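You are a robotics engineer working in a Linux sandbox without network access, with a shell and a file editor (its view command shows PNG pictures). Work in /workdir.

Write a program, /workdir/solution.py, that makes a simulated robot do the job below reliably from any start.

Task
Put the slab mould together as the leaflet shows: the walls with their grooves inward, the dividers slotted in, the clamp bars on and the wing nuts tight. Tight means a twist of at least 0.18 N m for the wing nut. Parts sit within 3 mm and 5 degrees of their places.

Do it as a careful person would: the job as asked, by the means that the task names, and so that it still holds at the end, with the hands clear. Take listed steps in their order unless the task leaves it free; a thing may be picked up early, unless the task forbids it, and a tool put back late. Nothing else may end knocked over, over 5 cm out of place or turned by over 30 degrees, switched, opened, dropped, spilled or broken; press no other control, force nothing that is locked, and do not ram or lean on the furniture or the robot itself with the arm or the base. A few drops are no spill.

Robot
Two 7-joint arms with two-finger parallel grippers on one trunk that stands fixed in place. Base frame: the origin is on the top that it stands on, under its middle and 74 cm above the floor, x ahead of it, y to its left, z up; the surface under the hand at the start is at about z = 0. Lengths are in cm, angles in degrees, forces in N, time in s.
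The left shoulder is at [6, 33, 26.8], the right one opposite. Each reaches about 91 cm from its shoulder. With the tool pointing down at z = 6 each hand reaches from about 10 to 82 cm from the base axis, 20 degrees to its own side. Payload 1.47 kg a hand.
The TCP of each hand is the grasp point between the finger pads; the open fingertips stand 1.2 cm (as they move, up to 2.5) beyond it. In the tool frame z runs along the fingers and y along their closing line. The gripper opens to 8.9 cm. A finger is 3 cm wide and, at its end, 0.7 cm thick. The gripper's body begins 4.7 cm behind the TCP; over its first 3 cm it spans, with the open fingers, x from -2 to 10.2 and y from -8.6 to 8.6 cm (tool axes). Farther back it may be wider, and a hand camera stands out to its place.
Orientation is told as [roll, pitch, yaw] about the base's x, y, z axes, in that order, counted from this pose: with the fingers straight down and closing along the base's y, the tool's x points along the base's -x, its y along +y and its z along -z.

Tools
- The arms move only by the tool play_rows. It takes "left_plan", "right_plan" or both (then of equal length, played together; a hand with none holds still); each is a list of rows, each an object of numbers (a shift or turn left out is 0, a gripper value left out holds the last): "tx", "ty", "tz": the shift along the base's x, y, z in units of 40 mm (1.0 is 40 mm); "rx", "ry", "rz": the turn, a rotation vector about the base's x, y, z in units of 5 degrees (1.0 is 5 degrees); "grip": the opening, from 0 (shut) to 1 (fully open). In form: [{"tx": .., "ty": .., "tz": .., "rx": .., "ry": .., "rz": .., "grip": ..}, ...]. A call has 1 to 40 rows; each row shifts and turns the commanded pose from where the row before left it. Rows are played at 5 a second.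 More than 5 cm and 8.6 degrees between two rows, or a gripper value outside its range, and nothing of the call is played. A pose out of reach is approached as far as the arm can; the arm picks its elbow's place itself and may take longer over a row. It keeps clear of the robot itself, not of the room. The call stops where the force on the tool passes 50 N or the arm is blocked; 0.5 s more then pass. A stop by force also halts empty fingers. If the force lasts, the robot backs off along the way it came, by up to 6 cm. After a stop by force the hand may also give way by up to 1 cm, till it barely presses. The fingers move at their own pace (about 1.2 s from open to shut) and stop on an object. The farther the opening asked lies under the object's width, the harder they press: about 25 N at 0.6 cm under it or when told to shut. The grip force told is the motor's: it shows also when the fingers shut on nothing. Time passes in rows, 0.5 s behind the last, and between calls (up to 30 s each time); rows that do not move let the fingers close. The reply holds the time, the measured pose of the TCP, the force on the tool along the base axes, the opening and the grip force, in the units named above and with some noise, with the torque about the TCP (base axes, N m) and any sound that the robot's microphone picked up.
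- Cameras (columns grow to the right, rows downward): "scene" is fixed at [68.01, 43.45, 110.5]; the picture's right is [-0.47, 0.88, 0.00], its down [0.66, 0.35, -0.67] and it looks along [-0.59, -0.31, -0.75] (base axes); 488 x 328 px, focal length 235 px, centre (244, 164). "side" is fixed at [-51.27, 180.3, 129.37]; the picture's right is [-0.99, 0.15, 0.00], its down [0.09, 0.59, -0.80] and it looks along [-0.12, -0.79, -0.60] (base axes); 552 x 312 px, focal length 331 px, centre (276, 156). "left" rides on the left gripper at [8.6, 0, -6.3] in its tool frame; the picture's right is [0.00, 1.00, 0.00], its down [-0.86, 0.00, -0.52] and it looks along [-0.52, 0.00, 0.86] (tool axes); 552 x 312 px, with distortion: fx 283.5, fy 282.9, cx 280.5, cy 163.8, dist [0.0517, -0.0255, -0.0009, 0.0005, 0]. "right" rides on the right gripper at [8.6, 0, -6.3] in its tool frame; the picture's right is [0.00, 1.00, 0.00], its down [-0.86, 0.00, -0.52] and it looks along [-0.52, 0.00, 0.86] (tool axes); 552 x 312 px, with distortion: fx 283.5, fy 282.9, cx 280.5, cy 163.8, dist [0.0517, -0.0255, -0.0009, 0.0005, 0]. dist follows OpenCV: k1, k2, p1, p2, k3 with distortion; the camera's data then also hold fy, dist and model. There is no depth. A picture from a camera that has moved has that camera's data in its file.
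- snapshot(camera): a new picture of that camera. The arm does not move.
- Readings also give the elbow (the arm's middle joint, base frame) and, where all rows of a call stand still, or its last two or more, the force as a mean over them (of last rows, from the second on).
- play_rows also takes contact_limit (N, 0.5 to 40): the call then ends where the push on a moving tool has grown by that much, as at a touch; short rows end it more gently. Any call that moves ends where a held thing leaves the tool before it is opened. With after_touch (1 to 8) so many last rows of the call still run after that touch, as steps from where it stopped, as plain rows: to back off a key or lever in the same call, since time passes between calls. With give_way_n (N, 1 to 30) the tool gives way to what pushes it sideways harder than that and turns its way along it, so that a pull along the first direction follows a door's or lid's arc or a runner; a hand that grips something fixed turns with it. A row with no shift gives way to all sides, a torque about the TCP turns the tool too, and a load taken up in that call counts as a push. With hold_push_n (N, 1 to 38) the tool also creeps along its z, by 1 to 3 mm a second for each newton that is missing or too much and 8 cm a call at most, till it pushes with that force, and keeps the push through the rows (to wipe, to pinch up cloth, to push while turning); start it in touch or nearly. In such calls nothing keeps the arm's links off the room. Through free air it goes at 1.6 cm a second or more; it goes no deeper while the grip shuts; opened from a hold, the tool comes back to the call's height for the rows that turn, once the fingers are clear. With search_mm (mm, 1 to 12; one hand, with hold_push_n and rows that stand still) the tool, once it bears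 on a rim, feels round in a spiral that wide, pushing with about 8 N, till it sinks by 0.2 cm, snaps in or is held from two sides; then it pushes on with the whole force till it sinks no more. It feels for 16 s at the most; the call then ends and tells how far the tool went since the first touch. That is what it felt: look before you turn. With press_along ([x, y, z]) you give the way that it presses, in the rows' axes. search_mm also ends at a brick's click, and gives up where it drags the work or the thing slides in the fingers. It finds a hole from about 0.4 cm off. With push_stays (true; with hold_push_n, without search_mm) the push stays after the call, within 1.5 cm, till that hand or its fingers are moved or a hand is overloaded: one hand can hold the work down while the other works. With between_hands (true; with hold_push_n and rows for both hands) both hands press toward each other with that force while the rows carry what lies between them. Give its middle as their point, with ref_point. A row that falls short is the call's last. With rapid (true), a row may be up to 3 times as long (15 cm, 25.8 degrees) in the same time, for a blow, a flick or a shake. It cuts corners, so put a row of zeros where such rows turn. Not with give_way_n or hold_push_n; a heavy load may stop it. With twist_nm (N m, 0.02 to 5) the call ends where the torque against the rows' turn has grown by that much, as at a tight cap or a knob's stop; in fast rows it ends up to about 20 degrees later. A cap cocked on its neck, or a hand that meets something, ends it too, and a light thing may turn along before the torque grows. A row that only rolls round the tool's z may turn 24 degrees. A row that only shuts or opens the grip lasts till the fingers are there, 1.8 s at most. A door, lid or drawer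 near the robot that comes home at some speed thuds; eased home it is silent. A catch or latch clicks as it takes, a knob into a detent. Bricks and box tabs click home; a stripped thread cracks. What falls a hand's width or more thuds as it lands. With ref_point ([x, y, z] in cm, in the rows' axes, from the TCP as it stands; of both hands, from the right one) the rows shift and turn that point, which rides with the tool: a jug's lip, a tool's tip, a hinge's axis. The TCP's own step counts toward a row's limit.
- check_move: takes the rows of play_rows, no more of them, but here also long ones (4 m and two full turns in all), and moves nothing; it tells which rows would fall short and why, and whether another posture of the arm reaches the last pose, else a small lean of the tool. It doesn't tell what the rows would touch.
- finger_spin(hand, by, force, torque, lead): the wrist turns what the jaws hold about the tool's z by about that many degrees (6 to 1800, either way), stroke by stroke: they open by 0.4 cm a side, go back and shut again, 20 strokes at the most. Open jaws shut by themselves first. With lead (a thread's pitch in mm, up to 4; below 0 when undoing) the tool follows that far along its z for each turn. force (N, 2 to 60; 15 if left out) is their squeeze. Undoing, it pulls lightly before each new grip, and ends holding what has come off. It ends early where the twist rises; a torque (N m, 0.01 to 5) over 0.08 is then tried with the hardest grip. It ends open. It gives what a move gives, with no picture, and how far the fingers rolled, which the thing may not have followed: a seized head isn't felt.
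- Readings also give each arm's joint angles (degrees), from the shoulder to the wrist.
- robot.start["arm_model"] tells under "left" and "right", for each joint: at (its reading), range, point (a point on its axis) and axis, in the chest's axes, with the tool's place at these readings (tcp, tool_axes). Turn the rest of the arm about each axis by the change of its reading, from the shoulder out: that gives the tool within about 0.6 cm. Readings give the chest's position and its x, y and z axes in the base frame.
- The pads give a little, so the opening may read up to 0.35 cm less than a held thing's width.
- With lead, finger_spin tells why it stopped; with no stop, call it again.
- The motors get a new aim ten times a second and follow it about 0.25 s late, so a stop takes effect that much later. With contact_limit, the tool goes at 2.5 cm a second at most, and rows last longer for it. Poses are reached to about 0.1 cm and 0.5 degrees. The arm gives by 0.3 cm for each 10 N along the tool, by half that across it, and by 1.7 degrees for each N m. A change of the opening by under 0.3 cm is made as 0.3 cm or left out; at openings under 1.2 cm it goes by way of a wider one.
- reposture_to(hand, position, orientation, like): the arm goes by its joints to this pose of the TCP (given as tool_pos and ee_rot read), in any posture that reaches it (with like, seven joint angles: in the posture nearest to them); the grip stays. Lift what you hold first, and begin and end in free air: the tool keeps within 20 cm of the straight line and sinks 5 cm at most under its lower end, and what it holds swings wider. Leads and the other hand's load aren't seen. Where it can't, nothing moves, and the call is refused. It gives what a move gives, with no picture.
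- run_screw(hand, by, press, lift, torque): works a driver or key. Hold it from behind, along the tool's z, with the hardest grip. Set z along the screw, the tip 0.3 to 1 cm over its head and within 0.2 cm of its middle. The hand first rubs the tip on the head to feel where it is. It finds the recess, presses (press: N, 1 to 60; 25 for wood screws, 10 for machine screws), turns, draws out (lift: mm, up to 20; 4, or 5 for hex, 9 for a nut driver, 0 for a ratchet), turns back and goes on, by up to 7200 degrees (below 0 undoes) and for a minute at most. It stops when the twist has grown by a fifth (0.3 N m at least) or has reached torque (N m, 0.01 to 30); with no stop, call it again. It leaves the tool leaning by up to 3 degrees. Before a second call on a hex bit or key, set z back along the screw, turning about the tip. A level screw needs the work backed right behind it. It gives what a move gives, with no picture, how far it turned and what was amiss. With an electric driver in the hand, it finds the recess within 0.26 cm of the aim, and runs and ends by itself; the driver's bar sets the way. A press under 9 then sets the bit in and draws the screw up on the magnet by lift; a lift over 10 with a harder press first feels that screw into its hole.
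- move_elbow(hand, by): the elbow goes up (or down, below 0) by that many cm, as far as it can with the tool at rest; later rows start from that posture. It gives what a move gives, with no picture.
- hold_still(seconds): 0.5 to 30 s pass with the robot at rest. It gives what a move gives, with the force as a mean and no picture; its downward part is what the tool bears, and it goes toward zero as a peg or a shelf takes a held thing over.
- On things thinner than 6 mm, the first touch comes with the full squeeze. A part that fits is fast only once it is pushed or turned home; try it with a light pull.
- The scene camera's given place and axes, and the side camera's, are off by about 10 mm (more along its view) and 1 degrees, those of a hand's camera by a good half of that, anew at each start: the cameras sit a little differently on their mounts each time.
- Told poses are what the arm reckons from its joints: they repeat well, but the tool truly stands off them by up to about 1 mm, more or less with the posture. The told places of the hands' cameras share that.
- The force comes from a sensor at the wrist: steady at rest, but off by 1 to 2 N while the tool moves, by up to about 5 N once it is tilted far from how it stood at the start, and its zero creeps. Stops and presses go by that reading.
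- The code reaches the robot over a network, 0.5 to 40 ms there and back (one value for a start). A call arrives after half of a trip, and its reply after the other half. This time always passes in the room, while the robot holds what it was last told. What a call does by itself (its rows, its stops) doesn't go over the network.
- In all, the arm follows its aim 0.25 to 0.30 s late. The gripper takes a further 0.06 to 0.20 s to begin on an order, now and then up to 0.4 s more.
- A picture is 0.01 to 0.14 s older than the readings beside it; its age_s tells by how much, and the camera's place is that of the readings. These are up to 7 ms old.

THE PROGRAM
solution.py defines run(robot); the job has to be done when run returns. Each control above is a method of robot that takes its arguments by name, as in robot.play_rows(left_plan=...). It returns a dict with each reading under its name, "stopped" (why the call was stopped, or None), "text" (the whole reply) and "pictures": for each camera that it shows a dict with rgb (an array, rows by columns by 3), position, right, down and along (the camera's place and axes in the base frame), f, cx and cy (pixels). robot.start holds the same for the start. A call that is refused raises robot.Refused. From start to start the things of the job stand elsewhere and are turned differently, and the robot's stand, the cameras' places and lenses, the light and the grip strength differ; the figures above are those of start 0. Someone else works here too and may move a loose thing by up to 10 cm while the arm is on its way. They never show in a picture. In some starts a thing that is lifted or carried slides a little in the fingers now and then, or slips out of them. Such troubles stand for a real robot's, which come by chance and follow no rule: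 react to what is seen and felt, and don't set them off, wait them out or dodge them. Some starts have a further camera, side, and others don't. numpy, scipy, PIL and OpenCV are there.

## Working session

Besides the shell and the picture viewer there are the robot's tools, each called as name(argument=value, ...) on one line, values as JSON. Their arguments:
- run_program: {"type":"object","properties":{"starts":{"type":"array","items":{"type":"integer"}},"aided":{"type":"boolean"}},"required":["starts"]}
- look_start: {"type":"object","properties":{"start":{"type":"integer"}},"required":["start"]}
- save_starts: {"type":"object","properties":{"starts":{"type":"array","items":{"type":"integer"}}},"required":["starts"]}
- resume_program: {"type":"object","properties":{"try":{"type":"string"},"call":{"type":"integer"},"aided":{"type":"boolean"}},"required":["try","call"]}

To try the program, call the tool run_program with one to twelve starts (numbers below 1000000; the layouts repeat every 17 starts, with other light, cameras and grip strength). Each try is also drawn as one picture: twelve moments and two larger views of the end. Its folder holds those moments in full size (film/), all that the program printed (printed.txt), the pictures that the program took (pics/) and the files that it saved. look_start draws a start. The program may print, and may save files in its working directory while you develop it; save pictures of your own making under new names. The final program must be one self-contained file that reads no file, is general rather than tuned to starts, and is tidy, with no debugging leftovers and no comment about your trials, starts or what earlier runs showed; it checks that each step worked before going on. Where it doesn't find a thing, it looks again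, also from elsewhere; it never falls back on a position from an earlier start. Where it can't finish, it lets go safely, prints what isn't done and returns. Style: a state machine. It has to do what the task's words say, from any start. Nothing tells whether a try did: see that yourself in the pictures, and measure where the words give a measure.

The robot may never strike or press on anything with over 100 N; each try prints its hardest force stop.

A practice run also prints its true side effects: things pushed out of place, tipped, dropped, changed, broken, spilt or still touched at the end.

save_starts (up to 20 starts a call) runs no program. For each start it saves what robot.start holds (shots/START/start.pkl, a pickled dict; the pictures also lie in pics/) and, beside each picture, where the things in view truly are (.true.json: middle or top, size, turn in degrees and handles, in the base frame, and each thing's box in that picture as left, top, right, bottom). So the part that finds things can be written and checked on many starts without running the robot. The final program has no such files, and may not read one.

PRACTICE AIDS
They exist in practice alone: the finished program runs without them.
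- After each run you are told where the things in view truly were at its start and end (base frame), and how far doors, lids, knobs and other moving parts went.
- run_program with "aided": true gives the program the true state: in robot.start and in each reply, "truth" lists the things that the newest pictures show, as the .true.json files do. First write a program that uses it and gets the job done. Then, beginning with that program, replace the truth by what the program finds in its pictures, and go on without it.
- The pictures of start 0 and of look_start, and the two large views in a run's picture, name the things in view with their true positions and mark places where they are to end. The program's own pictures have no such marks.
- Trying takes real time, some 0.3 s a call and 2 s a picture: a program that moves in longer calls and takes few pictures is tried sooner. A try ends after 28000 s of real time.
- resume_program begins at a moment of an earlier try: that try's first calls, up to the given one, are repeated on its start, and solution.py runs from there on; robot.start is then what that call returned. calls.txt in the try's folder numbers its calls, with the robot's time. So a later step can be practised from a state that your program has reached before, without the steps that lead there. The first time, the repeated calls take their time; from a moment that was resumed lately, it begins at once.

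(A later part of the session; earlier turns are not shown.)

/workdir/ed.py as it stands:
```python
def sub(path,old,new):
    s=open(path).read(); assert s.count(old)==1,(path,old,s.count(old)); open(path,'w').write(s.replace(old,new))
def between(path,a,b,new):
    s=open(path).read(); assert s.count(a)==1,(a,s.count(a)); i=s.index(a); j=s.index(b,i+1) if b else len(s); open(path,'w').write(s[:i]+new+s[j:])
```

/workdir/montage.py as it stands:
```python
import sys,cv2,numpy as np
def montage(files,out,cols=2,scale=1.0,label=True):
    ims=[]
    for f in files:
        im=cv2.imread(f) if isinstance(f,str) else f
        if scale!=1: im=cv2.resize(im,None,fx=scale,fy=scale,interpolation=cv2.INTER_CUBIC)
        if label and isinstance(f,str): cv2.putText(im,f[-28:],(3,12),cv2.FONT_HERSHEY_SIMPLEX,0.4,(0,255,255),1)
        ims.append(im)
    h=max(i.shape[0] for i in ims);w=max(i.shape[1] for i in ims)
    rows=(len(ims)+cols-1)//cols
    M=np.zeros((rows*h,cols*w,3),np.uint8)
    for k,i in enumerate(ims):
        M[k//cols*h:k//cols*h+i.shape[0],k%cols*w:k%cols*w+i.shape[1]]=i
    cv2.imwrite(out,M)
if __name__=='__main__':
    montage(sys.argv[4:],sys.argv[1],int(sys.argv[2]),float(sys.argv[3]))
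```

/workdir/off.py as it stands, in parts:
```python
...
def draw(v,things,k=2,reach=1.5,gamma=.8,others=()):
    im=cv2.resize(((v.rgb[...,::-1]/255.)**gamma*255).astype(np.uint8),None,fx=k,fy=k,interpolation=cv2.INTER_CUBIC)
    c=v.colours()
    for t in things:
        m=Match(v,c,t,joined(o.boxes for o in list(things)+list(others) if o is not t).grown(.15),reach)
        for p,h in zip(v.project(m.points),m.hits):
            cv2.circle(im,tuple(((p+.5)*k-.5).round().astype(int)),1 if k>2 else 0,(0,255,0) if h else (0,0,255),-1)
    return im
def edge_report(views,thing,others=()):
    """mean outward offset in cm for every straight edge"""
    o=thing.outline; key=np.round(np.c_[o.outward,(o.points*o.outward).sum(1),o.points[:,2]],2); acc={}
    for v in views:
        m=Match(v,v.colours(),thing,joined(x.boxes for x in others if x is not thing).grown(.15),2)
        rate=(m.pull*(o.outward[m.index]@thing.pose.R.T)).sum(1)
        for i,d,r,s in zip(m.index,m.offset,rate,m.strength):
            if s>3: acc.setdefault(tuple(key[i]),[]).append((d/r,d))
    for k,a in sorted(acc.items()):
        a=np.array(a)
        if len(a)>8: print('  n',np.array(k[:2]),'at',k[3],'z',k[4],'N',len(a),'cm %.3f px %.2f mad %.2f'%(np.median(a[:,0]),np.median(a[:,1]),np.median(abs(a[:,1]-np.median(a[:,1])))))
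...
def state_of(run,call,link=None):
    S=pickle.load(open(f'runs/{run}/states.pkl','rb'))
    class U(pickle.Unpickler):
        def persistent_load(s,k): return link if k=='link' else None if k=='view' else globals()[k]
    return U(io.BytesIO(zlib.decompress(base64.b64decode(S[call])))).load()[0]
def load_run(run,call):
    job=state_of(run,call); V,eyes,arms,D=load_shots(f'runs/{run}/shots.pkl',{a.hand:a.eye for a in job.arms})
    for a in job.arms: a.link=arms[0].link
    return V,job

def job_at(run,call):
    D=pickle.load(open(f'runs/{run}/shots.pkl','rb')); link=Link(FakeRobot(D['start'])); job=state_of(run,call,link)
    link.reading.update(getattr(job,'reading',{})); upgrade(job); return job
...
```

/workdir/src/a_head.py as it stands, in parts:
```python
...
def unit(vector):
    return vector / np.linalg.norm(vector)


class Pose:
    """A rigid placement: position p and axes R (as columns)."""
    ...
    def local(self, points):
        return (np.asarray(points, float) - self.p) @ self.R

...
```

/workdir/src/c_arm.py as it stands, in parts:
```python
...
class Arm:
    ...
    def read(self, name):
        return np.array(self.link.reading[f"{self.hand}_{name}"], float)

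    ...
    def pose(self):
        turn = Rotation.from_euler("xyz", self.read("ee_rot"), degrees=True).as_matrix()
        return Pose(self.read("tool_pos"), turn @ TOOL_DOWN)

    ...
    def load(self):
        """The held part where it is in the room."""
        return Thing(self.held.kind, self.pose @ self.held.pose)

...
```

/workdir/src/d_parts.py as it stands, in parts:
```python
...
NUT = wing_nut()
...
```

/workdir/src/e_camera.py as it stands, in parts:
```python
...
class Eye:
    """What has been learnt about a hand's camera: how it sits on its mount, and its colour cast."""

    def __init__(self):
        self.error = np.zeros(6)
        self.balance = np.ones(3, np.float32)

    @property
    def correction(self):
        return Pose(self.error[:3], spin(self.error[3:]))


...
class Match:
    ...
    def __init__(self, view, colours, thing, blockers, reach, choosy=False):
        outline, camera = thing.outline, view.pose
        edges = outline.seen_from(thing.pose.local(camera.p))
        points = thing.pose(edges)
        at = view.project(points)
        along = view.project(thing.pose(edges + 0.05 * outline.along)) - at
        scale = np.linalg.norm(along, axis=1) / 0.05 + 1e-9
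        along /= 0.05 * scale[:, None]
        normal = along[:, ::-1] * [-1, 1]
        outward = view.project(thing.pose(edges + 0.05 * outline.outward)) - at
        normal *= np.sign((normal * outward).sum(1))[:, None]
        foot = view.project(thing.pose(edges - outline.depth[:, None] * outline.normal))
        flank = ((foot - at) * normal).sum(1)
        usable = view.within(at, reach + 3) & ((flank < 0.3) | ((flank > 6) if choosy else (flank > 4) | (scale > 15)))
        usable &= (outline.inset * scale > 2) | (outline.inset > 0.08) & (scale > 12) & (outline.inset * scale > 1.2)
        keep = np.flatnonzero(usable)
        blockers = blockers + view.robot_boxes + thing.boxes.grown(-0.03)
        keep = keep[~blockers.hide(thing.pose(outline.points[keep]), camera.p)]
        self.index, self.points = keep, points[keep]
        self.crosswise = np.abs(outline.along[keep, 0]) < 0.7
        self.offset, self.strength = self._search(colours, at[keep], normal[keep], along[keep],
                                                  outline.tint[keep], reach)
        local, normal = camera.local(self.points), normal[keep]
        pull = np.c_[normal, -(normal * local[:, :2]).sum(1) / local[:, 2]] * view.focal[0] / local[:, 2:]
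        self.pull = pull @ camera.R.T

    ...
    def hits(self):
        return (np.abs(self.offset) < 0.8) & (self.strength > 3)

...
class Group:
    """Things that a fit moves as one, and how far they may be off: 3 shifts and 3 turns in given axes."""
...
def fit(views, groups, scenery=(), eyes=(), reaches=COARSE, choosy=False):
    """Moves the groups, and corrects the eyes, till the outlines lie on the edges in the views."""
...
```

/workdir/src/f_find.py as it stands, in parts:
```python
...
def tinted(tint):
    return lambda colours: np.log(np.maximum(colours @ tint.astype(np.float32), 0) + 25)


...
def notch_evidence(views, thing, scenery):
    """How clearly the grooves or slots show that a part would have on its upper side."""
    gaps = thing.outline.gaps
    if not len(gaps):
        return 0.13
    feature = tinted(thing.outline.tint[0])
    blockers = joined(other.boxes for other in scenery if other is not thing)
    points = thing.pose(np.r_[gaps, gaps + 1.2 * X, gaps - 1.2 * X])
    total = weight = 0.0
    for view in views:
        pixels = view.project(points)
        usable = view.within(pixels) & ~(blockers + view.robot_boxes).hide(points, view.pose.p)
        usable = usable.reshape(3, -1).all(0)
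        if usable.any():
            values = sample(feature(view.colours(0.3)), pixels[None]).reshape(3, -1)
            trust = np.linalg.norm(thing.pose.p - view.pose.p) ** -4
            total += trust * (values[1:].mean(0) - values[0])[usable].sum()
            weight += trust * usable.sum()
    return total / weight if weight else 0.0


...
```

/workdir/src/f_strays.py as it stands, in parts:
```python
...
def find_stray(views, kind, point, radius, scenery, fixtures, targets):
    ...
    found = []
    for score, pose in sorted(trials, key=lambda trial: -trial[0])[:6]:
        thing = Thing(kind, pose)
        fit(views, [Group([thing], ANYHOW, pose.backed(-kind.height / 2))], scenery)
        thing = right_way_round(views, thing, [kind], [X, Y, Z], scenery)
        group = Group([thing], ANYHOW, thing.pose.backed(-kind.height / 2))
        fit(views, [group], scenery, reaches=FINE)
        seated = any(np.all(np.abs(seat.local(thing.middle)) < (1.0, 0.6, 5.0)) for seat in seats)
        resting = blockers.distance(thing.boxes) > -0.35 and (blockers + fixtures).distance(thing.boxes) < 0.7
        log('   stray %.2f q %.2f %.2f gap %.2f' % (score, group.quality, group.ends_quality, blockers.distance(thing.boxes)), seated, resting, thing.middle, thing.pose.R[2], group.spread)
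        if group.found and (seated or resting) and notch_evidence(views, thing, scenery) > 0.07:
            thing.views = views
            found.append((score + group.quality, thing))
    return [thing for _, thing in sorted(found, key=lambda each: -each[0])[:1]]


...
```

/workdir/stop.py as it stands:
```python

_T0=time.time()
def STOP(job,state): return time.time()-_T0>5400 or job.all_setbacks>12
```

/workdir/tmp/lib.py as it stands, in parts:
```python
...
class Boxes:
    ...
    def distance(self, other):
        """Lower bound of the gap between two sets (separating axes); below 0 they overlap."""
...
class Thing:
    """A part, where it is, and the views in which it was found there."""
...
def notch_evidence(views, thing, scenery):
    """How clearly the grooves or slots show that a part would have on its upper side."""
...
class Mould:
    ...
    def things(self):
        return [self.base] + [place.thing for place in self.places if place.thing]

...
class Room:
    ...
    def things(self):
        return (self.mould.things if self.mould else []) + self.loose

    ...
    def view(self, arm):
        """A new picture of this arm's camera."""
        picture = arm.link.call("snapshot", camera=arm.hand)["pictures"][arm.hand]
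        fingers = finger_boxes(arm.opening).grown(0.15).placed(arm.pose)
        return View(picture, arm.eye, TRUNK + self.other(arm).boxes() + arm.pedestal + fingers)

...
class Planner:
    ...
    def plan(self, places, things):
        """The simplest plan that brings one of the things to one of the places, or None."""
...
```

```bash
cd /workdir && cat > e1.py <<'E'
from ed import *
sub('src/f_strays.py','''        resting = blockers.distance(thing.boxes) > -0.35 and (blockers + fixtures).distance(thing.boxes) < 0.7
''','''        resting = blockers.distance(thing.boxes) > -0.35 and (blockers + fixtures).distance(thing.boxes) < 1.3
''')
sub('src/f_strays.py','''        if group.found and (seated or resting) and notch_evidence(views, thing, scenery) > 0.07:
''','''        placed = seated or resting and group.spread[:3].max() < 0.4
        if group.found and placed and notch_evidence(views, thing, scenery) > 0.07:
''')
E
python e1.py; ./build.sh devlog.py stop.py exp5.py; W=260 ./lg.sh 029_start43 200 "peck|     at |way " | head -110; cat t31.py
```

```text
== let_go call 209 real 471 clock 395.4 shot 41
 press long wall [-6.476 0.004 7.473] -0.065 [0. 0.7 -0.4]
== check_part call 215 real 479 clock 404.7 shot 41
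 mould q 0.91 n 502 [0.06 -0.046 -0.011 0.016 0.139 -0.043] [0.008 0.003 0.008 0.026 0.038 0.017]
 long wall [0.011 0.017 -0.] -0.05
 long wall [0.023 -0.004 0.] 0.01
== choose call 218 real 481 clock 408.2 shot 42
 plan short wall [35.884 14.9 3.291] [('right', [1.5, -0., 4.825], [0., 0., -1.], 0.3, [9., 0., 2.], 0)] [] None
== hover call 218 real 482 clock 408.2 shot 42
 refit q 1.00 0.98 [138. 46.] [0.049 0.143 0.032 -0. 0. 0.118] [0.005 0.003 0.01 0. 0. 0.036]
 relocated [35.835 14.757 3.323] [-0.049 -0.143 0.032] [0. -0. 0.118]
== pick_up call 222 real 489 clock 418.8 shot 43
 down False ([0.038, 0.037, 0.011], [-0.054, 0.08, 0.264])
 gripped 1.2 1.2 ([0.048, 0.027, -0.039], [-0.154, -0.02, 0.265])
 TROUBLE the short wall slipped out of the right hand
 from [45.2 27.8 15.8 106.8 -10.1 47.1 -113.7] goal [34.26 14.76 12.79] [59.407 22.322 0. 104.64 -0.076 53.348 -120.423]
 at right [34.3 14.71 12.76] [-0.3 0.1 -0.2] [44.1 23.2 17.2 104.6 -8.4 53.7 -114.8] F [0. 0.6 -0.4] T [-0.1 0.02 0.] w 0.0 19.9
 stopped in row 3 (right hand): the held thing left the tool; the commanded pose is now the measured one
== search_near call 228 real 496 clock 427.8 shot 43
 stray 0.68 q 0.99 0.98 gap 0.19 False True [35.311 16.576 2.567] [0.001 1. -0.011] [0.005 0.005 0.003 0.143 0.038 0.058]
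 stray 0.68 q 0.99 0.98 gap 0.19 False True [35.311 16.576 2.567] [0.001 1. -0.011] [0.005 0.005 0.003 0.143 0.038 0.058]
 stray 0.68 q 0.99 0.98 gap 0.19 False True [35.311 16.576 2.567] [0.001 1. -0.011] [0.005 0.005 0.003 0.143 0.038 0.058]
 stray 0.51 q 0.48 0.15 gap -1.68 False False [35.857 18.882 5.88] [0.003 -0.715 -0.699] [0.019 0.007 0.014 0.146 0.117 0.062]
 stray 0.39 q 0.34 0.17 gap 3.55 False False [38.121 23.698 9.039] [0.016 0.411 -0.912] [0.012 0.018 0.007 0.393 0.076 0.055]
 stray 0.38 q 0.43 0.36 gap 1.29 False False [38.052 22.558 8.645] [0.001 0.091 -0.996] [0.007 0.019 0.006 0.461 0.083 0.046]
 find short wall [34.3 14.71 2.] [([35.311, 16.576, 2.567], [0.001, 1., -0.011])]
== choose call 248 real 536 clock 470.0 shot 47
 plan short wall [35.889 19.902 3.279] [('right', [-3.5, -0.525, 4.77], [0., 0.208, -0.978], 5.0, None, 0), ('left', [3.5, -1.92, 2.5], [0., 1., -0.], 0.0, None, 0), ('right', [-1.5, -0., 0.175], [-0., 0., 1.], 0.3, [9., 0., 2.], 0)] [[39.611, 22.019, 7.762], 
== hover call 248 real 578 clock 470.0 shot 47
 refit q 0.96 0.80 [134. 28.] [0.066 -0.226 0.031 -0. -0. -0.215] [0.01 0.006 0.023 0. 0. 0.034]
 relocated [35.822 20.129 3.31] [-0.067 0.226 0.031] [0. 0. -0.215]
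== pick_up call 260 real 616 clock 535.1 shot 48
 down True ([0.081, 0.007, 0.146], [0.044, -0.105, 0.083])
 gripped 1.25 1.2 ([0.061, 0.037, 0.016], [-0.356, -0.204, -0.115])
== hand_over call 267 real 625 clock 545.7 shot 48
 refit q 0.87 0.90 [75. 39.] [-0.12 -0.045 -0.192 -0.281 0.399 0.001] [0.021 0.015 0.009 0.139 0.07 0.204]
 reach (0, 0) ([-0.011, -0.068, -0.011], [-0.144, 0.205, -0.261])
 taken 4.99 ([-0.8, 0.3, 1.8], [-0.18, -0.01, 0.03])
== hand_over call 292 real 674 clock 595.8 shot 50
 refit q 0.19 0.15 [132. 31.] [-0.204 0.003 -0.273 4.371 -3.001 0.735] [0.015 0.009 0.016 0.386 0.102 0.126]
 reach (0, 0) ([-0.01, -0.061, -0.059], [-0.288, -0.09, -0.059])
 taken 1.2 ([0.4, -1.1, -0.6], [-0.23, 0.06, -0.03])
== line_up call 314 real 725 clock 644.9 shot 52
 refit q 0.58 0.55 [53. 20.] [0.791 -0.076 -0. -0. 0. 0.266] [0.003 0.006 0. 0. 0. 0.079]
 mould q 1.00 n 423 [-0.016 0.057 0.059 -0.203 0.015 0.155] [0.004 0.005 0.006 0.031 0.032 0.025]
 rest True [11.75 0. 2.8] 0.031 ([-0.4, 0.7, -1.], [-0.08, -0.06, 0.])
 refit q 0.62 0.48 [52. 21.] [-0.016 -0.025 -0. -0. 0. -0.181] [0.003 0.007 0. 0. 0. 0.074]
 mould q 0.96 n 165 [0.021 -0.001 0.063 -0.074 -0.004 -0.12] [0.004 0.008 0.007 0.054 0.044 0.03]
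 line up ([-0.007, -0.016, 0.034], [0.001, 0.1, 0.074])
 refit q 0.64 0.52 [52. 21.] [-0.001 -0. -0. -0. 0. -0.006] [0.003 0.007 0. 0. 0. 0.073]
 mould q 0.99 n 166 [0.004 -0.002 0.064 -0.077 -0.001 0.006] [0.004 0.008 0.007 0.054 0.044 0.029]
 line up ([-0.005, -0.015, 0.035], [0.001, 0.1, 0.091])
== seat call 331 real 762 clock 678.9 shot 55
 at -0.07 [-0.071 -0.046 4.928]
 at 0.0 [-0.035 0.084 5.005]
 at -0.03 [0.006 -0.063 4.966]
 at -0.09 [-0.039 0.004 4.909]
 at -0.06 [-0.082 0.017 4.937]
 at -0.06 [-0.001 0.022 4.937]
 at -0.06 [0.004 -0.048 4.945]
 at -0.04 [0.036 0.007 4.956]
 at -0.07 [-0.064 -0.113 4.926]
 at -0.07 [-0.113 0.067 4.926]
 at -0.06 [0.076 -0.103 4.936]
 TROUBLE the short wall did not go in
== regroup call 416 real 865 clock 781.9 shot 55
== line_up call 417 real 868 clock 784.8 shot 55
 refit q 0.61 0.60 [53. 23.] [0.039 0.033 -0. -0. 0. 0.133] [0.003 0.006 0. 0. 0. 0.076]
 mould q 1.00 n 431 [-0.028 -0.003 0.059 -0.172 -0.001 0.063] [0.004 0.005 0.006 0.034 0.033 0.022]
 rest True [11.75 0. 2.8] -0.106 ([-0.2, 0.3, -0.6], [-0.12, 0.04, 0.])
 refit q 0.56 0.57 [51. 19.] [0.037 0.015 -0. -0. 0. 0.054] [0.003 0.008 0. 0. 0. 0.095]
 mould q 0.99 n 211 [0.002 0.025 0.061 -0.178 -0.009 -0.033] [0.004 0.006 0.006 0.043 0.039 0.027]
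 line up ([0.025, 0.005, -0.068], [0.2, -0.102, -0.084])
 refit q 0.56 0.57 [51. 19.] [-0.035 -0. -0. -0. 0. 0.045] [0.003 0.008 0. 0. 0. 0.095]
 mould q 0.98 n 166 [0.013 0.008 0.039 -0.095 0.005 -0.028] [0.004 0.008 0.006 0.053 0.044 0.028]
 line up ([0.004, 0.029, 0.029], [0., -0.002, -0.037])
== seat call 440 real 903 clock 817.3 shot 58
 at -0.02 [-0.026 0.024 4.983]
 at -0.01 [0.001 0.012 4.991]
 at -0.01 [0.121 0.022 4.991]
 at -0.03 [0.121 0.011 4.971]
 at -0.03 [0.104 0.217 4.972]
 at 0.17 [0.05 0.038 5.171]
 at -0.04 [0.001 -0.122 4.962]
 at -0.02 [0.039 -0.039 4.979]
 at -0.06 [-0.144 0.156 4.944]
 at -0.05 [0.113 0.063 4.952]
 at -0.04 [-0.078 -0.018 4.962]
 at -0.04 [0.052 -0.123 4.962]
 at -0.06 [-0.028 0.069 4.942]
 at -0.05 [0.07 -0.128 4.951]
 at -0.05 [-0.03 -0.014 4.951]
 TROUBLE the short wall did not go in
== regroup call 551 real 1030 clock 950.2 shot 58
== line_up call 552 real 1032 clock 953.1 shot 58
 refit q 0.54 0.55 [51. 20.] [0.008 -0.027 -0. -0. 0. 0.043] [0.003 0.009 0. 0. 0. 0.102]
 mould q 1.00 n 395 [0.002 -0.025 0.075 -0.191 -0.021 0.056] [0.004 0.005 0.006 0.035 0.034 0.023]
 rest True [11.75 0. 2.8] -0.34 ([0.4, 0.9, 0.2], [-0.16, 0.03, 0.05])
 refit q 0.47 0.55 [50. 18.] [0.007 0.041 -0. -0. 0. -0.029] [0.003 0.009 0. 0. 0. 0.096]
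 mould q 1.00 n 155 [-0.023 0.03 0.082 -0.095 0.001 -0.058] [0.004 0.008 0.006 0.054 0.044 0.032]
 line up ([-0.022, -0.008, 0.017], [-0.101, -0.003, 0.014])
 refit q 0.49 0.60 [50. 18.] [0.008 0.041 -0. -0. 0. -0.032] [0.003 0.009 0. 0. 0. 0.097]
 mould q 0.97 n 155 [-0.001 0.001 0.077 -0.099 0.001 0.006] [0.004 0.008 0.006 0.053 0.044 0.031]
 line up ([-0.023, -0.006, 0.013], [-0.101, -0.003, 0.018])
== seat call 567 real 1055 clock 977.1 shot 61
 at -0.07 [0.006 -0.062 4.927]
 at -0.06 [-0.035 -0.257 4.937]
 at -0.07 [0.125 -0.093 4.927]
 at -0.08 [-0.093 0.153 4.917]
 at -0.1 [-0.077 0.135 4.9]
exec(open('off.py').read())
run,name=sys.argv[1],sys.argv[2]
D=pickle.load(open(f'runs/{run}/shots.pkl','rb'))
for i in range(int(sys.argv[3]),min(int(sys.argv[4]),len(D['shots']))):
    s=D['shots'][i]; r=s['reading']; h=s['hand']; p=np.array(r[h+'_tool_pos'])
    ts=[t for t in r.get('truth',[]) if t['name']==name]
    t=min(ts,key=lambda t:np.linalg.norm(np.array(t['centre'])-p),default=None)
    print(i,s['tag'],h,p,r[h+'_ee_rot'],'w',r[h+'_gripper_width'],'gf',r[h+'_grasp_force'],t and (np.array(t['centre'])-p,t['yaw'],t['tilt'],t['foot_top_z']))
```

```bash
cd /workdir && cat t30.py; python t31.py 029_start43 "short wall" 47 58 | cut -c1-220; python - <<'E'
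exec(open('off.py').read())
for c in (267,292,314,331,417):
    job=job_at('029_start43',c)
    for a in job.arms:
        if a.held: print(c,a.hand,'held mid',a.held.middle,'R',a.held.pose.R.round(2).tolist(),'world mid',a.load.middle, 'tcp',a.pose.p)
E
python t30.py 029_start43 331 54
```

```text
exec(open('off.py').read())
run,call,shot=sys.argv[1],int(sys.argv[2]),int(sys.argv[3])
V,job=load_run(run,call)
v=V[shot]
for t in v.truth: print(t['name'],t['centre'],t.get('turn'), {k:x for k,x in t.items() if k not in('name','centre','box','turn')})
m=job.mould
for t in m.things: print('EST',t.kind.name,t.middle,t.pose.yaw)
for a in job.arms:
    if a.held: 
        l=Thing(a.held.kind,v.tool@a.held.pose); print('HELD',l.middle,l.pose.yaw,a.held.pose.p)
        cv2.imwrite('tmp/m1.png',draw(v,m.things+[l],k=3))
47 hover right [39.39 21.97 12.4 ] [12.2, -0.2, -179.8] w 2.21 gf 0.2 (array([-3.49, -1.97, -9.1 ]), 180.0, 7, [0.8, 5.9])
48 hand_over right [43.73 19.04 10.7 ] [-51.0, -0.3, -169.0] w 1.2 gf 28.0 (array([-3.63,  0.96, -1.4 ]), -169.0, 51, [7.3, 11.4])
49 hand_over left [35.48 25.03 16.19] [-39.1, 0.3, 10.9] w 6.48 gf 0.0 (array([ 4.62, -5.03, -6.89]), -169.0, 51, [7.3, 11.4])
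50 hand_over left [34.41 13.74 10.85] [44.8, -0.3, -170.9] w 4.99 gf 27.7 (array([-3.41, -2.04, -1.45]), 9.0, 135, [7.2, 11.6])
51 hand_over right [30.73  4.98 15.98] [45.1, 0.4, 9.2] w 2.71 gf 0.1 (array([ 0.27,  6.72, -6.58]), 9.0, 135, [7.2, 11.6])
52 line_up right [ 43.3  -11.37  16.75] [0.1, 0.1, -89.8] w 1.2 gf 27.5 (array([ 0.  , -1.23, -2.45]), -90.0, 180, [11.8, 16.8])
53 line_up right [ 43.2  -12.07  12.38] [0.1, 0.0, -89.9] w 1.2 gf 28.1 (array([ 0.1 , -1.23, -2.38]), -90.0, 180, [7.5, 12.5])
54 line_up right [ 43.2  -12.07  12.38] [0.1, 0.0, -89.9] w 1.2 gf 28.1 (array([ 0.1 , -1.23, -2.38]), -90.0, 180, [7.5, 12.5])
55 line_up right [ 43.18 -12.13  16.78] [0.1, 0.0, -89.8] w 1.2 gf 28.1 (array([ 0.02, -1.27, -2.38]), -90.0, 180, [11.8, 16.9])
56 line_up right [ 43.21 -12.13  12.38] [-0.1, -0.6, -89.9] w 1.2 gf 28.2 (array([-0.01, -1.27, -2.38]), -90.0, 179, [7.4, 12.6])
57 line_up right [ 43.24 -12.13  12.26] [0.0, -0.4, -90.0] w 1.2 gf 28.2 (array([-0.04, -1.27, -2.36]), -90.0, 179, [7.3, 12.5])
267 right held mid [-3.432  0.     2.307] R [[-1.0, -0.0, -0.0], [-0.0, 1.0, 0.0], [0.0, 0.0, -1.0]] world mid [35.798 20.234 10.367] tcp [39.24 20.71 12.61]
292 left held mid [-3.47   0.     2.012] R [[1.0, 0.01, 0.0], [0.0, 0.0, -1.0], [-0.01, 1.0, 0.0]] world mid [39.904 20.003  9.299] tcp [36.25 20.6  10.84]
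314 right held mid [-1.471  0.     2.321] R [[1.0, -0.0, 0.0], [-0.0, -1.0, -0.0], [0.0, 0.0, -1.0]] world mid [31.178 11.853  9.49 ] tcp [30.    9.98 11.12]
331 right held mid [-0.696  0.098  2.353] R [[1.0, -0.0, 0.0], [-0.0, -1.0, 0.0], [0.0, -0.0, -1.0]] world mid [ 43.303 -12.766  10.027] tcp [ 43.2  -12.07  12.38]
417 right held mid [-0.696  0.098  2.353] R [[1.0, -0.0, 0.0], [-0.0, -1.0, 0.0], [0.0, -0.0, -1.0]] world mid [ 43.394 -12.656  15.787] tcp [ 43.29 -11.96  18.14]
slab mould base [34.2, -12.7, 4.7] None {'size': [24.4, 24.8, 9.4], 'yaw': -180.0, 'tilt': 0, 'foot_top_z': [0.0, 9.4]}
long wall [34.3, -21.6, 4.5] None {'size': [21.6, 1.2, 5.0], 'yaw': 0.0, 'tilt': 0, 'foot_top_z': [2.0, 7.0]}
short wall [43.3, -13.3, 10.0] None {'size': [17.1, 1.2, 5.0], 'yaw': -90.0, 'tilt': 180, 'foot_top_z': [7.5, 12.5]}
one-slot divider [32.1, -34.1, 3.0] None {'size': [17.1, 0.4, 4.4], 'yaw': -180.0, 'tilt': 0, 'foot_top_z': [0.8, 5.2]}
clamp bar [29.1, -42.6, 1.4] None {'size': [24.4, 2.2, 1.2], 'yaw': -180.0, 'tilt': 0, 'foot_top_z': [0.8, 2.0]}
long wall [34.2, -4.0, 4.5] None {'size': [21.6, 1.2, 5.0], 'yaw': -180.0, 'tilt': 0, 'foot_top_z': [2.0, 7.0]}
short wall [36.1, 16.4, 2.6] None {'size': [17.1, 1.2, 5.0], 'yaw': -164.0, 'tilt': 90, 'foot_top_z': [2.0, 3.2]}
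one-slot divider [32.1, -37.8, 3.0] None {'size': [17.1, 0.4, 4.4], 'yaw': -180.0, 'tilt': 0, 'foot_top_z': [0.8, 5.2]}
clamp bar [29.1, -47.8, 1.4] None {'size': [24.4, 2.2, 1.2], 'yaw': -180.0, 'tilt': 0, 'foot_top_z': [0.8, 2.0]}
two-slot divider [32.1, -30.4, 3.0] None {'size': [17.5, 0.4, 4.4], 'yaw': -180.0, 'tilt': 0, 'foot_top_z': [0.8, 5.2]}
leaflet [58.9, -25.8, 13.3] None {'size': [42.0, 19.3, 26.5], 'yaw': -90.0, 'tilt': 0, 'foot_top_z': [0.0, 26.5]}
parts holder [33.3, 12.4, 1.0] None {'size': [20.0, 28.0, 2.0], 'yaw': -81.0, 'tilt': 0, 'foot_top_z': [0.0, 2.0]}
parts holder [29.1, -39.4, 1.0] None {'size': [21.5, 28.0, 2.0], 'yaw': -90.0, 'tilt': 0, 'foot_top_z': [0.0, 2.0]}
EST base [ 34.304 -12.821   1.062] 0.26402220291523465
EST long wall [34.254 -4.01   4.562] -179.7511968433588
EST long wall [ 34.337 -21.646   4.562] 0.3533466598451157
HELD [ 43.303 -12.766  10.027] 90.17845025593684 [-0.696  0.098  4.853]
```

View /workdir/tmp/m1.png

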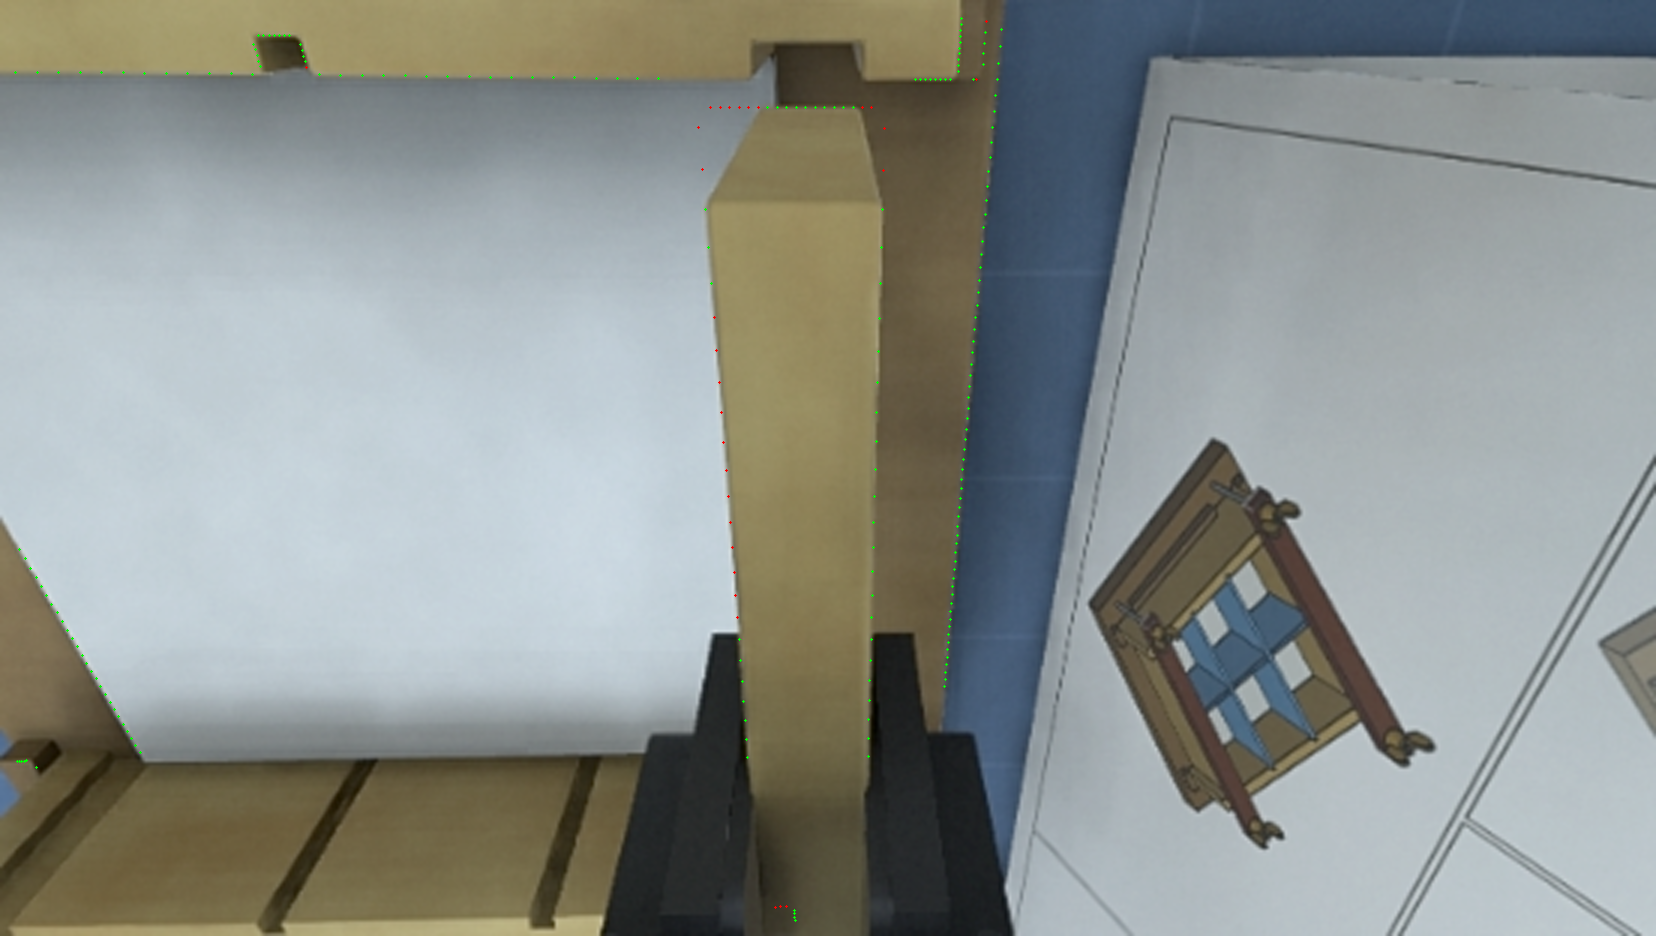

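```bash
cd /workdir && cat > t42.py <<'E'
exec(open('off.py').read())
V,job=load_run('029_start43',292)
a=job.arms[0]; l=Thing(a.held.kind,V[50].tool@a.held.pose)
t=min([t for t in V[50].truth if t['name']=='short wall'],key=lambda t:np.linalg.norm(t['centre']-l.middle))
print(t, l.middle, V[50].tool.local(t['centre']), a.held.middle)
ims=[draw(V[i],[l],k=2,reach=7) for i in (50,51)]
cv2.imwrite('tmp/m1.png',np.vstack(ims))
for t in V[0].truth+V[5].truth+V[12].truth+V[25].truth: 
    if t['name']=='parts holder': print(t['centre'],t['yaw'])
E
python t42.py
```

```text
{'name': 'short wall', 'centre': [31.0, 11.7, 9.4], 'size': [17.1, 1.2, 5.0], 'yaw': 9.0, 'tilt': 135, 'foot_top_z': [7.2, 11.6]} [31.201 11.79   9.441] [-3.682  0.011  2.082] [-3.47   0.     2.012]
[29.1, -39.4, 1.0] -90.0
[32.9, 12.5, 1.0] -90.0
```

View /workdir/tmp/m1.png

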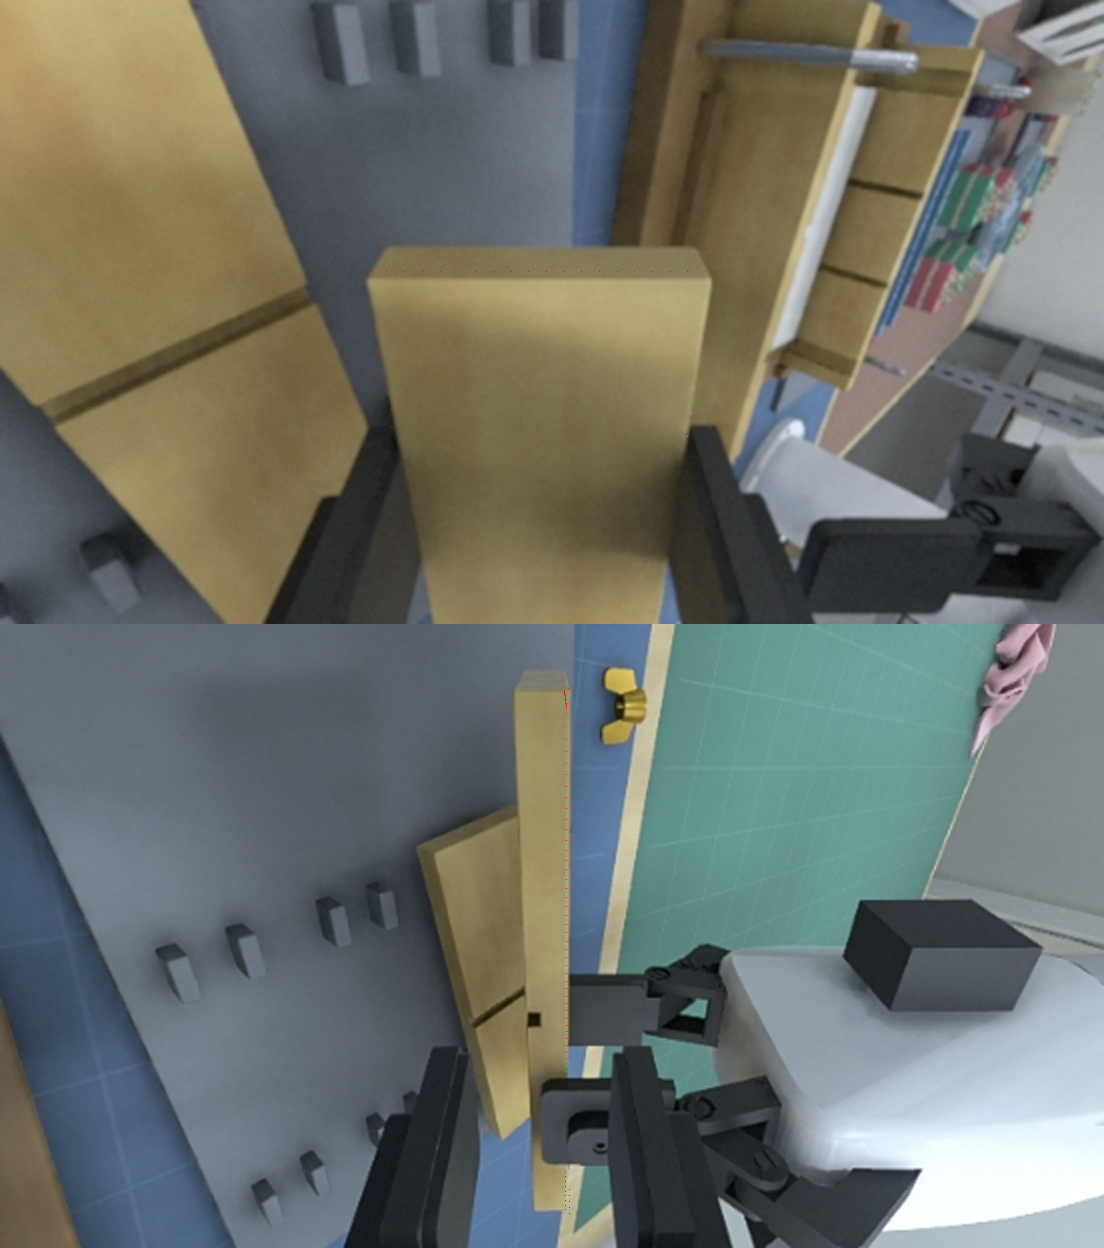

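```bash
cd /workdir && grep -n "\.outline\b" src/*.py off.py && cat > e1.py <<'E'
from ed import *
between('src/d_parts.py','''    @property
    def outline(self):''',None,'''    def outline(self, eye=None):
        """The outline of the side that faces up, and toward an eye if there is one."""
        facing = Z if eye is None else Z + unit(eye - self.middle)
        return max(self.kind.outlines, key=lambda outline: facing @ self.pose.R @ outline.normal)
''')
sub('src/e_camera.py','''        outline, camera = thing.outline, view.pose
''','''        camera = view.pose
        outline = thing.outline(camera.p)
''')
sub('src/f_find.py','''    gaps = thing.outline.gaps
''','''    gaps = thing.outline().gaps
''')
sub('src/f_find.py','tinted(thing.outline.tint[0])','tinted(thing.outline().tint[0])')
sub('off.py','o=thing.outline;','o=thing.outline();')
E
python e1.py; ./build.sh devlog.py stop.py exp5.py
cat > t43.py <<'E'
exec(open('off.py').read())
import re
log=lambda *a:None
runs=sys.argv[1:] or [os.path.basename(r) for r in sorted(glob.glob('runs/02[89]_start*'))]
for run in runs:
    heads=[l.split() for l in open(f'runs/{run}/out.txt') if l.startswith('== ')]
    V=None
    for h,nxt in zip(heads,heads[1:]):
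        if h[1]=='line_up' and nxt[1]=='seat':
            job=state_of(run,int(nxt[3])); a=job.plan.holds[0].arm
            if not a.held or a.held.kind is NUT: continue
            if V is None: V,_=load_run(run,int(nxt[3]))
            v=V[int(nxt[-1])-1]; pose=v.tool@a.held.pose; kind=a.held.kind
            t=min([t for t in v.truth if t['name']==kind.name],key=lambda t:np.linalg.norm(t['centre']-pose(kind.middle)),default=None)
            out=[]
            for s in np.arange(-4,5)*0.2:
                g=Group([Thing(kind,pose@Pose(s*X))],(1,0.1,0,0,0,0.3),Pose(v.tool.p,pose.R)); fit([v],[g],reaches=(5,3,2,1.5))
                out.append((round(pose.local(g.things[0].pose.p)[0],2),g.quality,g.ends_quality,g.hits.sum(),g.seen[1]))
            ok=[o for o in out if abs(o[0])<0.06]; bad=[o for o in out if abs(o[0])>=0.06]
            key=lambda o:o[1]+o[2]
            print(run[4:],kind.name[:8],'true %.2f'%(pose.local(t['centre'])[0] if t else 9),'n_ok',len(ok),'ok %.2f q%.2f e%.2f h%d n%d'%max(ok,key=key) if ok else '-',' bad %.2f q%.2f e%.2f h%d n%d'%max(bad,key=key) if bad else '', '<<<' if bad and (not ok or key(max(bad,key=key))>key(max(ok,key=key))-0.15) else '',flush=True)
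E
timeout 570 python t43.py > tmp/t43.txt; wc -l tmp/t43.txt; grep -c "<<<" tmp/t43.txt; grep "<<<" tmp/t43.txt | head -40;  grep -v "<<<" tmp/t43.txt | awk 'NR%6==0'
```

```text
src/e_camera.py:81:        outline, camera = thing.outline, view.pose
src/f_find.py:132:    gaps = thing.outline.gaps
src/f_find.py:135:    feature = tinted(thing.outline.tint[0])
off.py:20:    o=thing.outline; key=np.round(np.c_[o.outward,(o.points*o.outward).sum(1),o.points[:,2]],2); acc={}
165 tmp/t43.txt
33
start17 two-slot true -0.11 n_ok 2 ok 0.00 q0.73 e0.75 h35 n6  bad -0.47 q0.69 e0.77 h38 n11 <<<
start17 one-slot true -0.12 n_ok 1 ok -0.00 q0.93 e0.86 h38 n5  bad 0.86 q0.83 e0.86 h39 n5 <<<
start20 two-slot true 0.14 n_ok 2 ok 0.00 q0.86 e0.67 h44 n7  bad 0.17 q0.86 e0.67 h42 n7 <<<
start23 two-slot true -0.06 n_ok 1 ok -0.00 q0.76 e0.55 h39 n9  bad -0.26 q0.75 e0.50 h42 n12 <<<
start24 two-slot true 0.17 n_ok 1 ok -0.00 q0.60 e0.60 h31 n8  bad 0.24 q0.60 e0.54 h33 n11 <<<
start28 two-slot true -0.12 n_ok 1 ok 0.00 q0.85 e0.46 h47 n11  bad -0.16 q0.92 e0.67 h47 n7 <<<
start33 two-slot true -0.13 n_ok 1 ok 0.00 q0.88 e0.43 h49 n12  bad -0.18 q0.89 e0.55 h47 n9 <<<
start33 clamp ba true -0.14 n_ok 0 -  bad -0.06 q0.63 e0.76 h47 n19 <<<
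start33 clamp ba true -0.12 n_ok 2 ok -0.05 q0.47 e0.76 h35 n19  bad -0.93 q0.52 e0.76 h42 n19 <<<
start33 clamp ba true -0.11 n_ok 0 -  bad -0.07 q0.43 e0.76 h32 n19 <<<
start33 clamp ba true -0.04 n_ok 1 ok -0.05 q0.40 e0.81 h30 n19  bad -0.06 q0.53 e0.81 h40 n19 <<<
start35 long wal true -0.10 n_ok 2 ok -0.00 q0.65 e0.40 h52 n13  bad -0.64 q0.66 e0.27 h47 n13 <<<
start35 two-slot true -0.11 n_ok 1 ok 0.03 q0.53 e0.55 h28 n9  bad -0.26 q0.54 e0.50 h30 n12 <<<
start38 two-slot true 0.06 n_ok 1 ok -0.00 q0.64 e0.55 h34 n9  bad 0.53 q0.64 e0.50 h36 n12 <<<
start39 two-slot true 0.07 n_ok 2 ok -0.00 q0.88 e0.43 h49 n12  bad 0.18 q0.92 e0.55 h47 n9 <<<
start39 one-slot true 0.13 n_ok 0 -  bad -0.53 q0.86 e0.86 h30 n5 <<<
start42 one-slot true 0.08 n_ok 1 ok -0.00 q0.93 e0.86 h38 n5  bad 0.79 q0.81 e0.86 h38 n5 <<<
start43 short wa true -0.53 n_ok 2 ok 0.00 q0.64 e0.52 h47 n21  bad -0.58 q0.79 e0.95 h49 n18 <<<
start43 short wa true -0.60 n_ok 1 ok -0.00 q0.54 e0.57 h38 n19  bad -0.53 q0.68 e0.90 h42 n18 <<<
start43 short wa true -0.65 n_ok 1 ok 0.01 q0.49 e0.60 h33 n18  bad -0.36 q0.61 e0.90 h39 n18 <<<
start43 short wa true -0.62 n_ok 1 ok 0.00 q0.53 e0.70 h36 n18  bad -0.34 q0.61 e0.85 h39 n18 <<<
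start43 short wa true -0.65 n_ok 1 ok 0.02 q0.59 e0.85 h40 n18  bad -0.32 q0.62 e0.90 h40 n18 <<<
start43 short wa true -0.59 n_ok 1 ok -0.02 q0.51 e0.65 h35 n18  bad -0.34 q0.61 e0.85 h39 n18 <<<
start44 two-slot true -0.08 n_ok 1 ok -0.00 q0.84 e0.46 h46 n11  bad -0.33 q0.82 e0.54 h45 n11 <<<
start45 one-slot true -0.16 n_ok 1 ok 0.00 q0.95 e0.86 h39 n5  bad 0.73 q0.87 e0.86 h41 n5 <<<
start45 one-slot true -0.11 n_ok 1 ok 0.00 q0.98 e0.86 h40 n5  bad 0.76 q0.89 e0.86 h42 n5 <<<
start46 two-slot true -0.11 n_ok 1 ok -0.00 q0.96 e0.67 h49 n7  bad -0.18 q0.96 e0.67 h47 n7 <<<
start47 two-slot true -0.02 n_ok 1 ok -0.00 q0.85 e0.55 h45 n9  bad -0.26 q0.82 e0.43 h46 n12 <<<
start48 two-slot true 0.05 n_ok 1 ok -0.00 q0.80 e0.62 h44 n11  bad 0.18 q0.88 e0.78 h43 n7 <<<
start48 two-slot true 0.11 n_ok 1 ok 0.00 q0.84 e0.46 h46 n11  bad 0.16 q0.86 e0.67 h44 n7 <<<
start50 short wa true 0.64 n_ok 0 -  bad 0.30 q0.73 e0.95 h44 n18 <<<
start50 short wa true 0.58 n_ok 0 -  bad 0.38 q0.76 e0.86 h48 n20 <<<
start50 short wa true 0.56 n_ok 1 ok -0.03 q0.46 e0.05 h25 n18  bad 0.38 q0.75 e0.86 h48 n20 <<<
start17 clamp ba true 0.02 n_ok 4 ok -0.05 q0.80 e0.86 h59 n19  bad 0.79 q0.70 e0.71 h57 n19 
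start19 long wal true 0.03 n_ok 3 ok -0.00 q0.97 e0.83 h102 n16  bad -0.38 q0.68 e0.05 h68 n18 
start20 one-slot true -0.06 n_ok 2 ok 0.00 q0.83 e0.86 h34 n5  bad 0.45 q0.69 e0.43 h31 n5 
start21 short wa true -0.11 n_ok 2 ok 0.00 q0.93 e0.95 h56 n18  bad -0.62 q0.72 e0.52 h48 n19 
start23 long wal true -0.06 n_ok 3 ok 0.00 q0.91 e0.70 h85 n18  bad -0.79 q0.70 e0.25 h54 n14 
start23 clamp ba true 0.04 n_ok 3 ok -0.00 q0.89 e0.86 h68 n19  bad 1.16 q0.76 e0.33 h48 n4 
start24 one-slot true 0.12 n_ok 1 ok -0.00 q0.87 e0.86 h34 n5  bad 0.80 q0.77 e0.57 h36 n5 
start28 long wal true 0.15 n_ok 2 ok 0.00 q0.95 e0.87 h91 n28  bad -0.50 q0.60 e0.20 h60 n28 
start28 clamp ba true -0.09 n_ok 4 ok 0.00 q0.87 e0.90 h65 n19  bad 0.87 q0.58 e0.29 h47 n19 
start30 short wa true -0.10 n_ok 1 ok -0.00 q0.92 e0.95 h55 n18  bad -0.77 q0.68 e0.45 h45 n18 
start33 one-slot true 0.03 n_ok 3 ok -0.00 q0.90 e0.86 h35 n5  bad 0.32 q0.76 e0.29 h31 n5 
start33 clamp ba true 0.05 n_ok 2 ok 0.00 q0.92 e0.86 h69 n19  bad -0.26 q0.73 e0.43 h56 n19 
start35 one-slot true 0.15 n_ok 3 ok -0.00 q0.85 e0.86 h17 n5  bad -1.06 q0.67 e0.29 h18 n5 
start38 one-slot true -0.00 n_ok 2 ok -0.00 q0.85 e0.86 h33 n5  bad 0.82 q0.64 e0.29 h30 n5 
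start42 long wal true 0.03 n_ok 3 ok -0.00 q0.92 e0.93 h76 n12  bad 0.67 q0.74 e0.56 h54 n14 
start42 clamp ba true 0.04 n_ok 2 ok -0.00 q0.87 e0.86 h65 n19  bad 0.47 q0.77 e0.33 h47 n4 
start44 short wa true -0.01 n_ok 1 ok 0.00 q0.91 e0.95 h61 n18  bad -0.59 q0.70 e0.60 h50 n18 
start45 short wa true -0.09 n_ok 1 ok 0.00 q0.79 e0.95 h49 n18  bad 0.43 q0.56 e0.42 h41 n22 
start46 short wa true 0.11 n_ok 1 ok -0.00 q0.83 e0.95 h50 n18  bad 0.77 q0.65 e0.57 h45 n21 
start47 short wa true -0.03 n_ok 1 ok -0.00 q0.75 e0.90 h47 n19  bad 0.58 q0.57 e0.59 h43 n20 
start48 one-slot true 0.01 n_ok 1 ok -0.00 q0.93 e0.86 h38 n5  bad -0.43 q0.74 e0.43 h32 n5 
start50 short wa true 0.56 n_ok 4 ok -0.00 q0.59 e0.95 h37 n20  bad 0.77 q0.21 e0.12 h15 n22 
```

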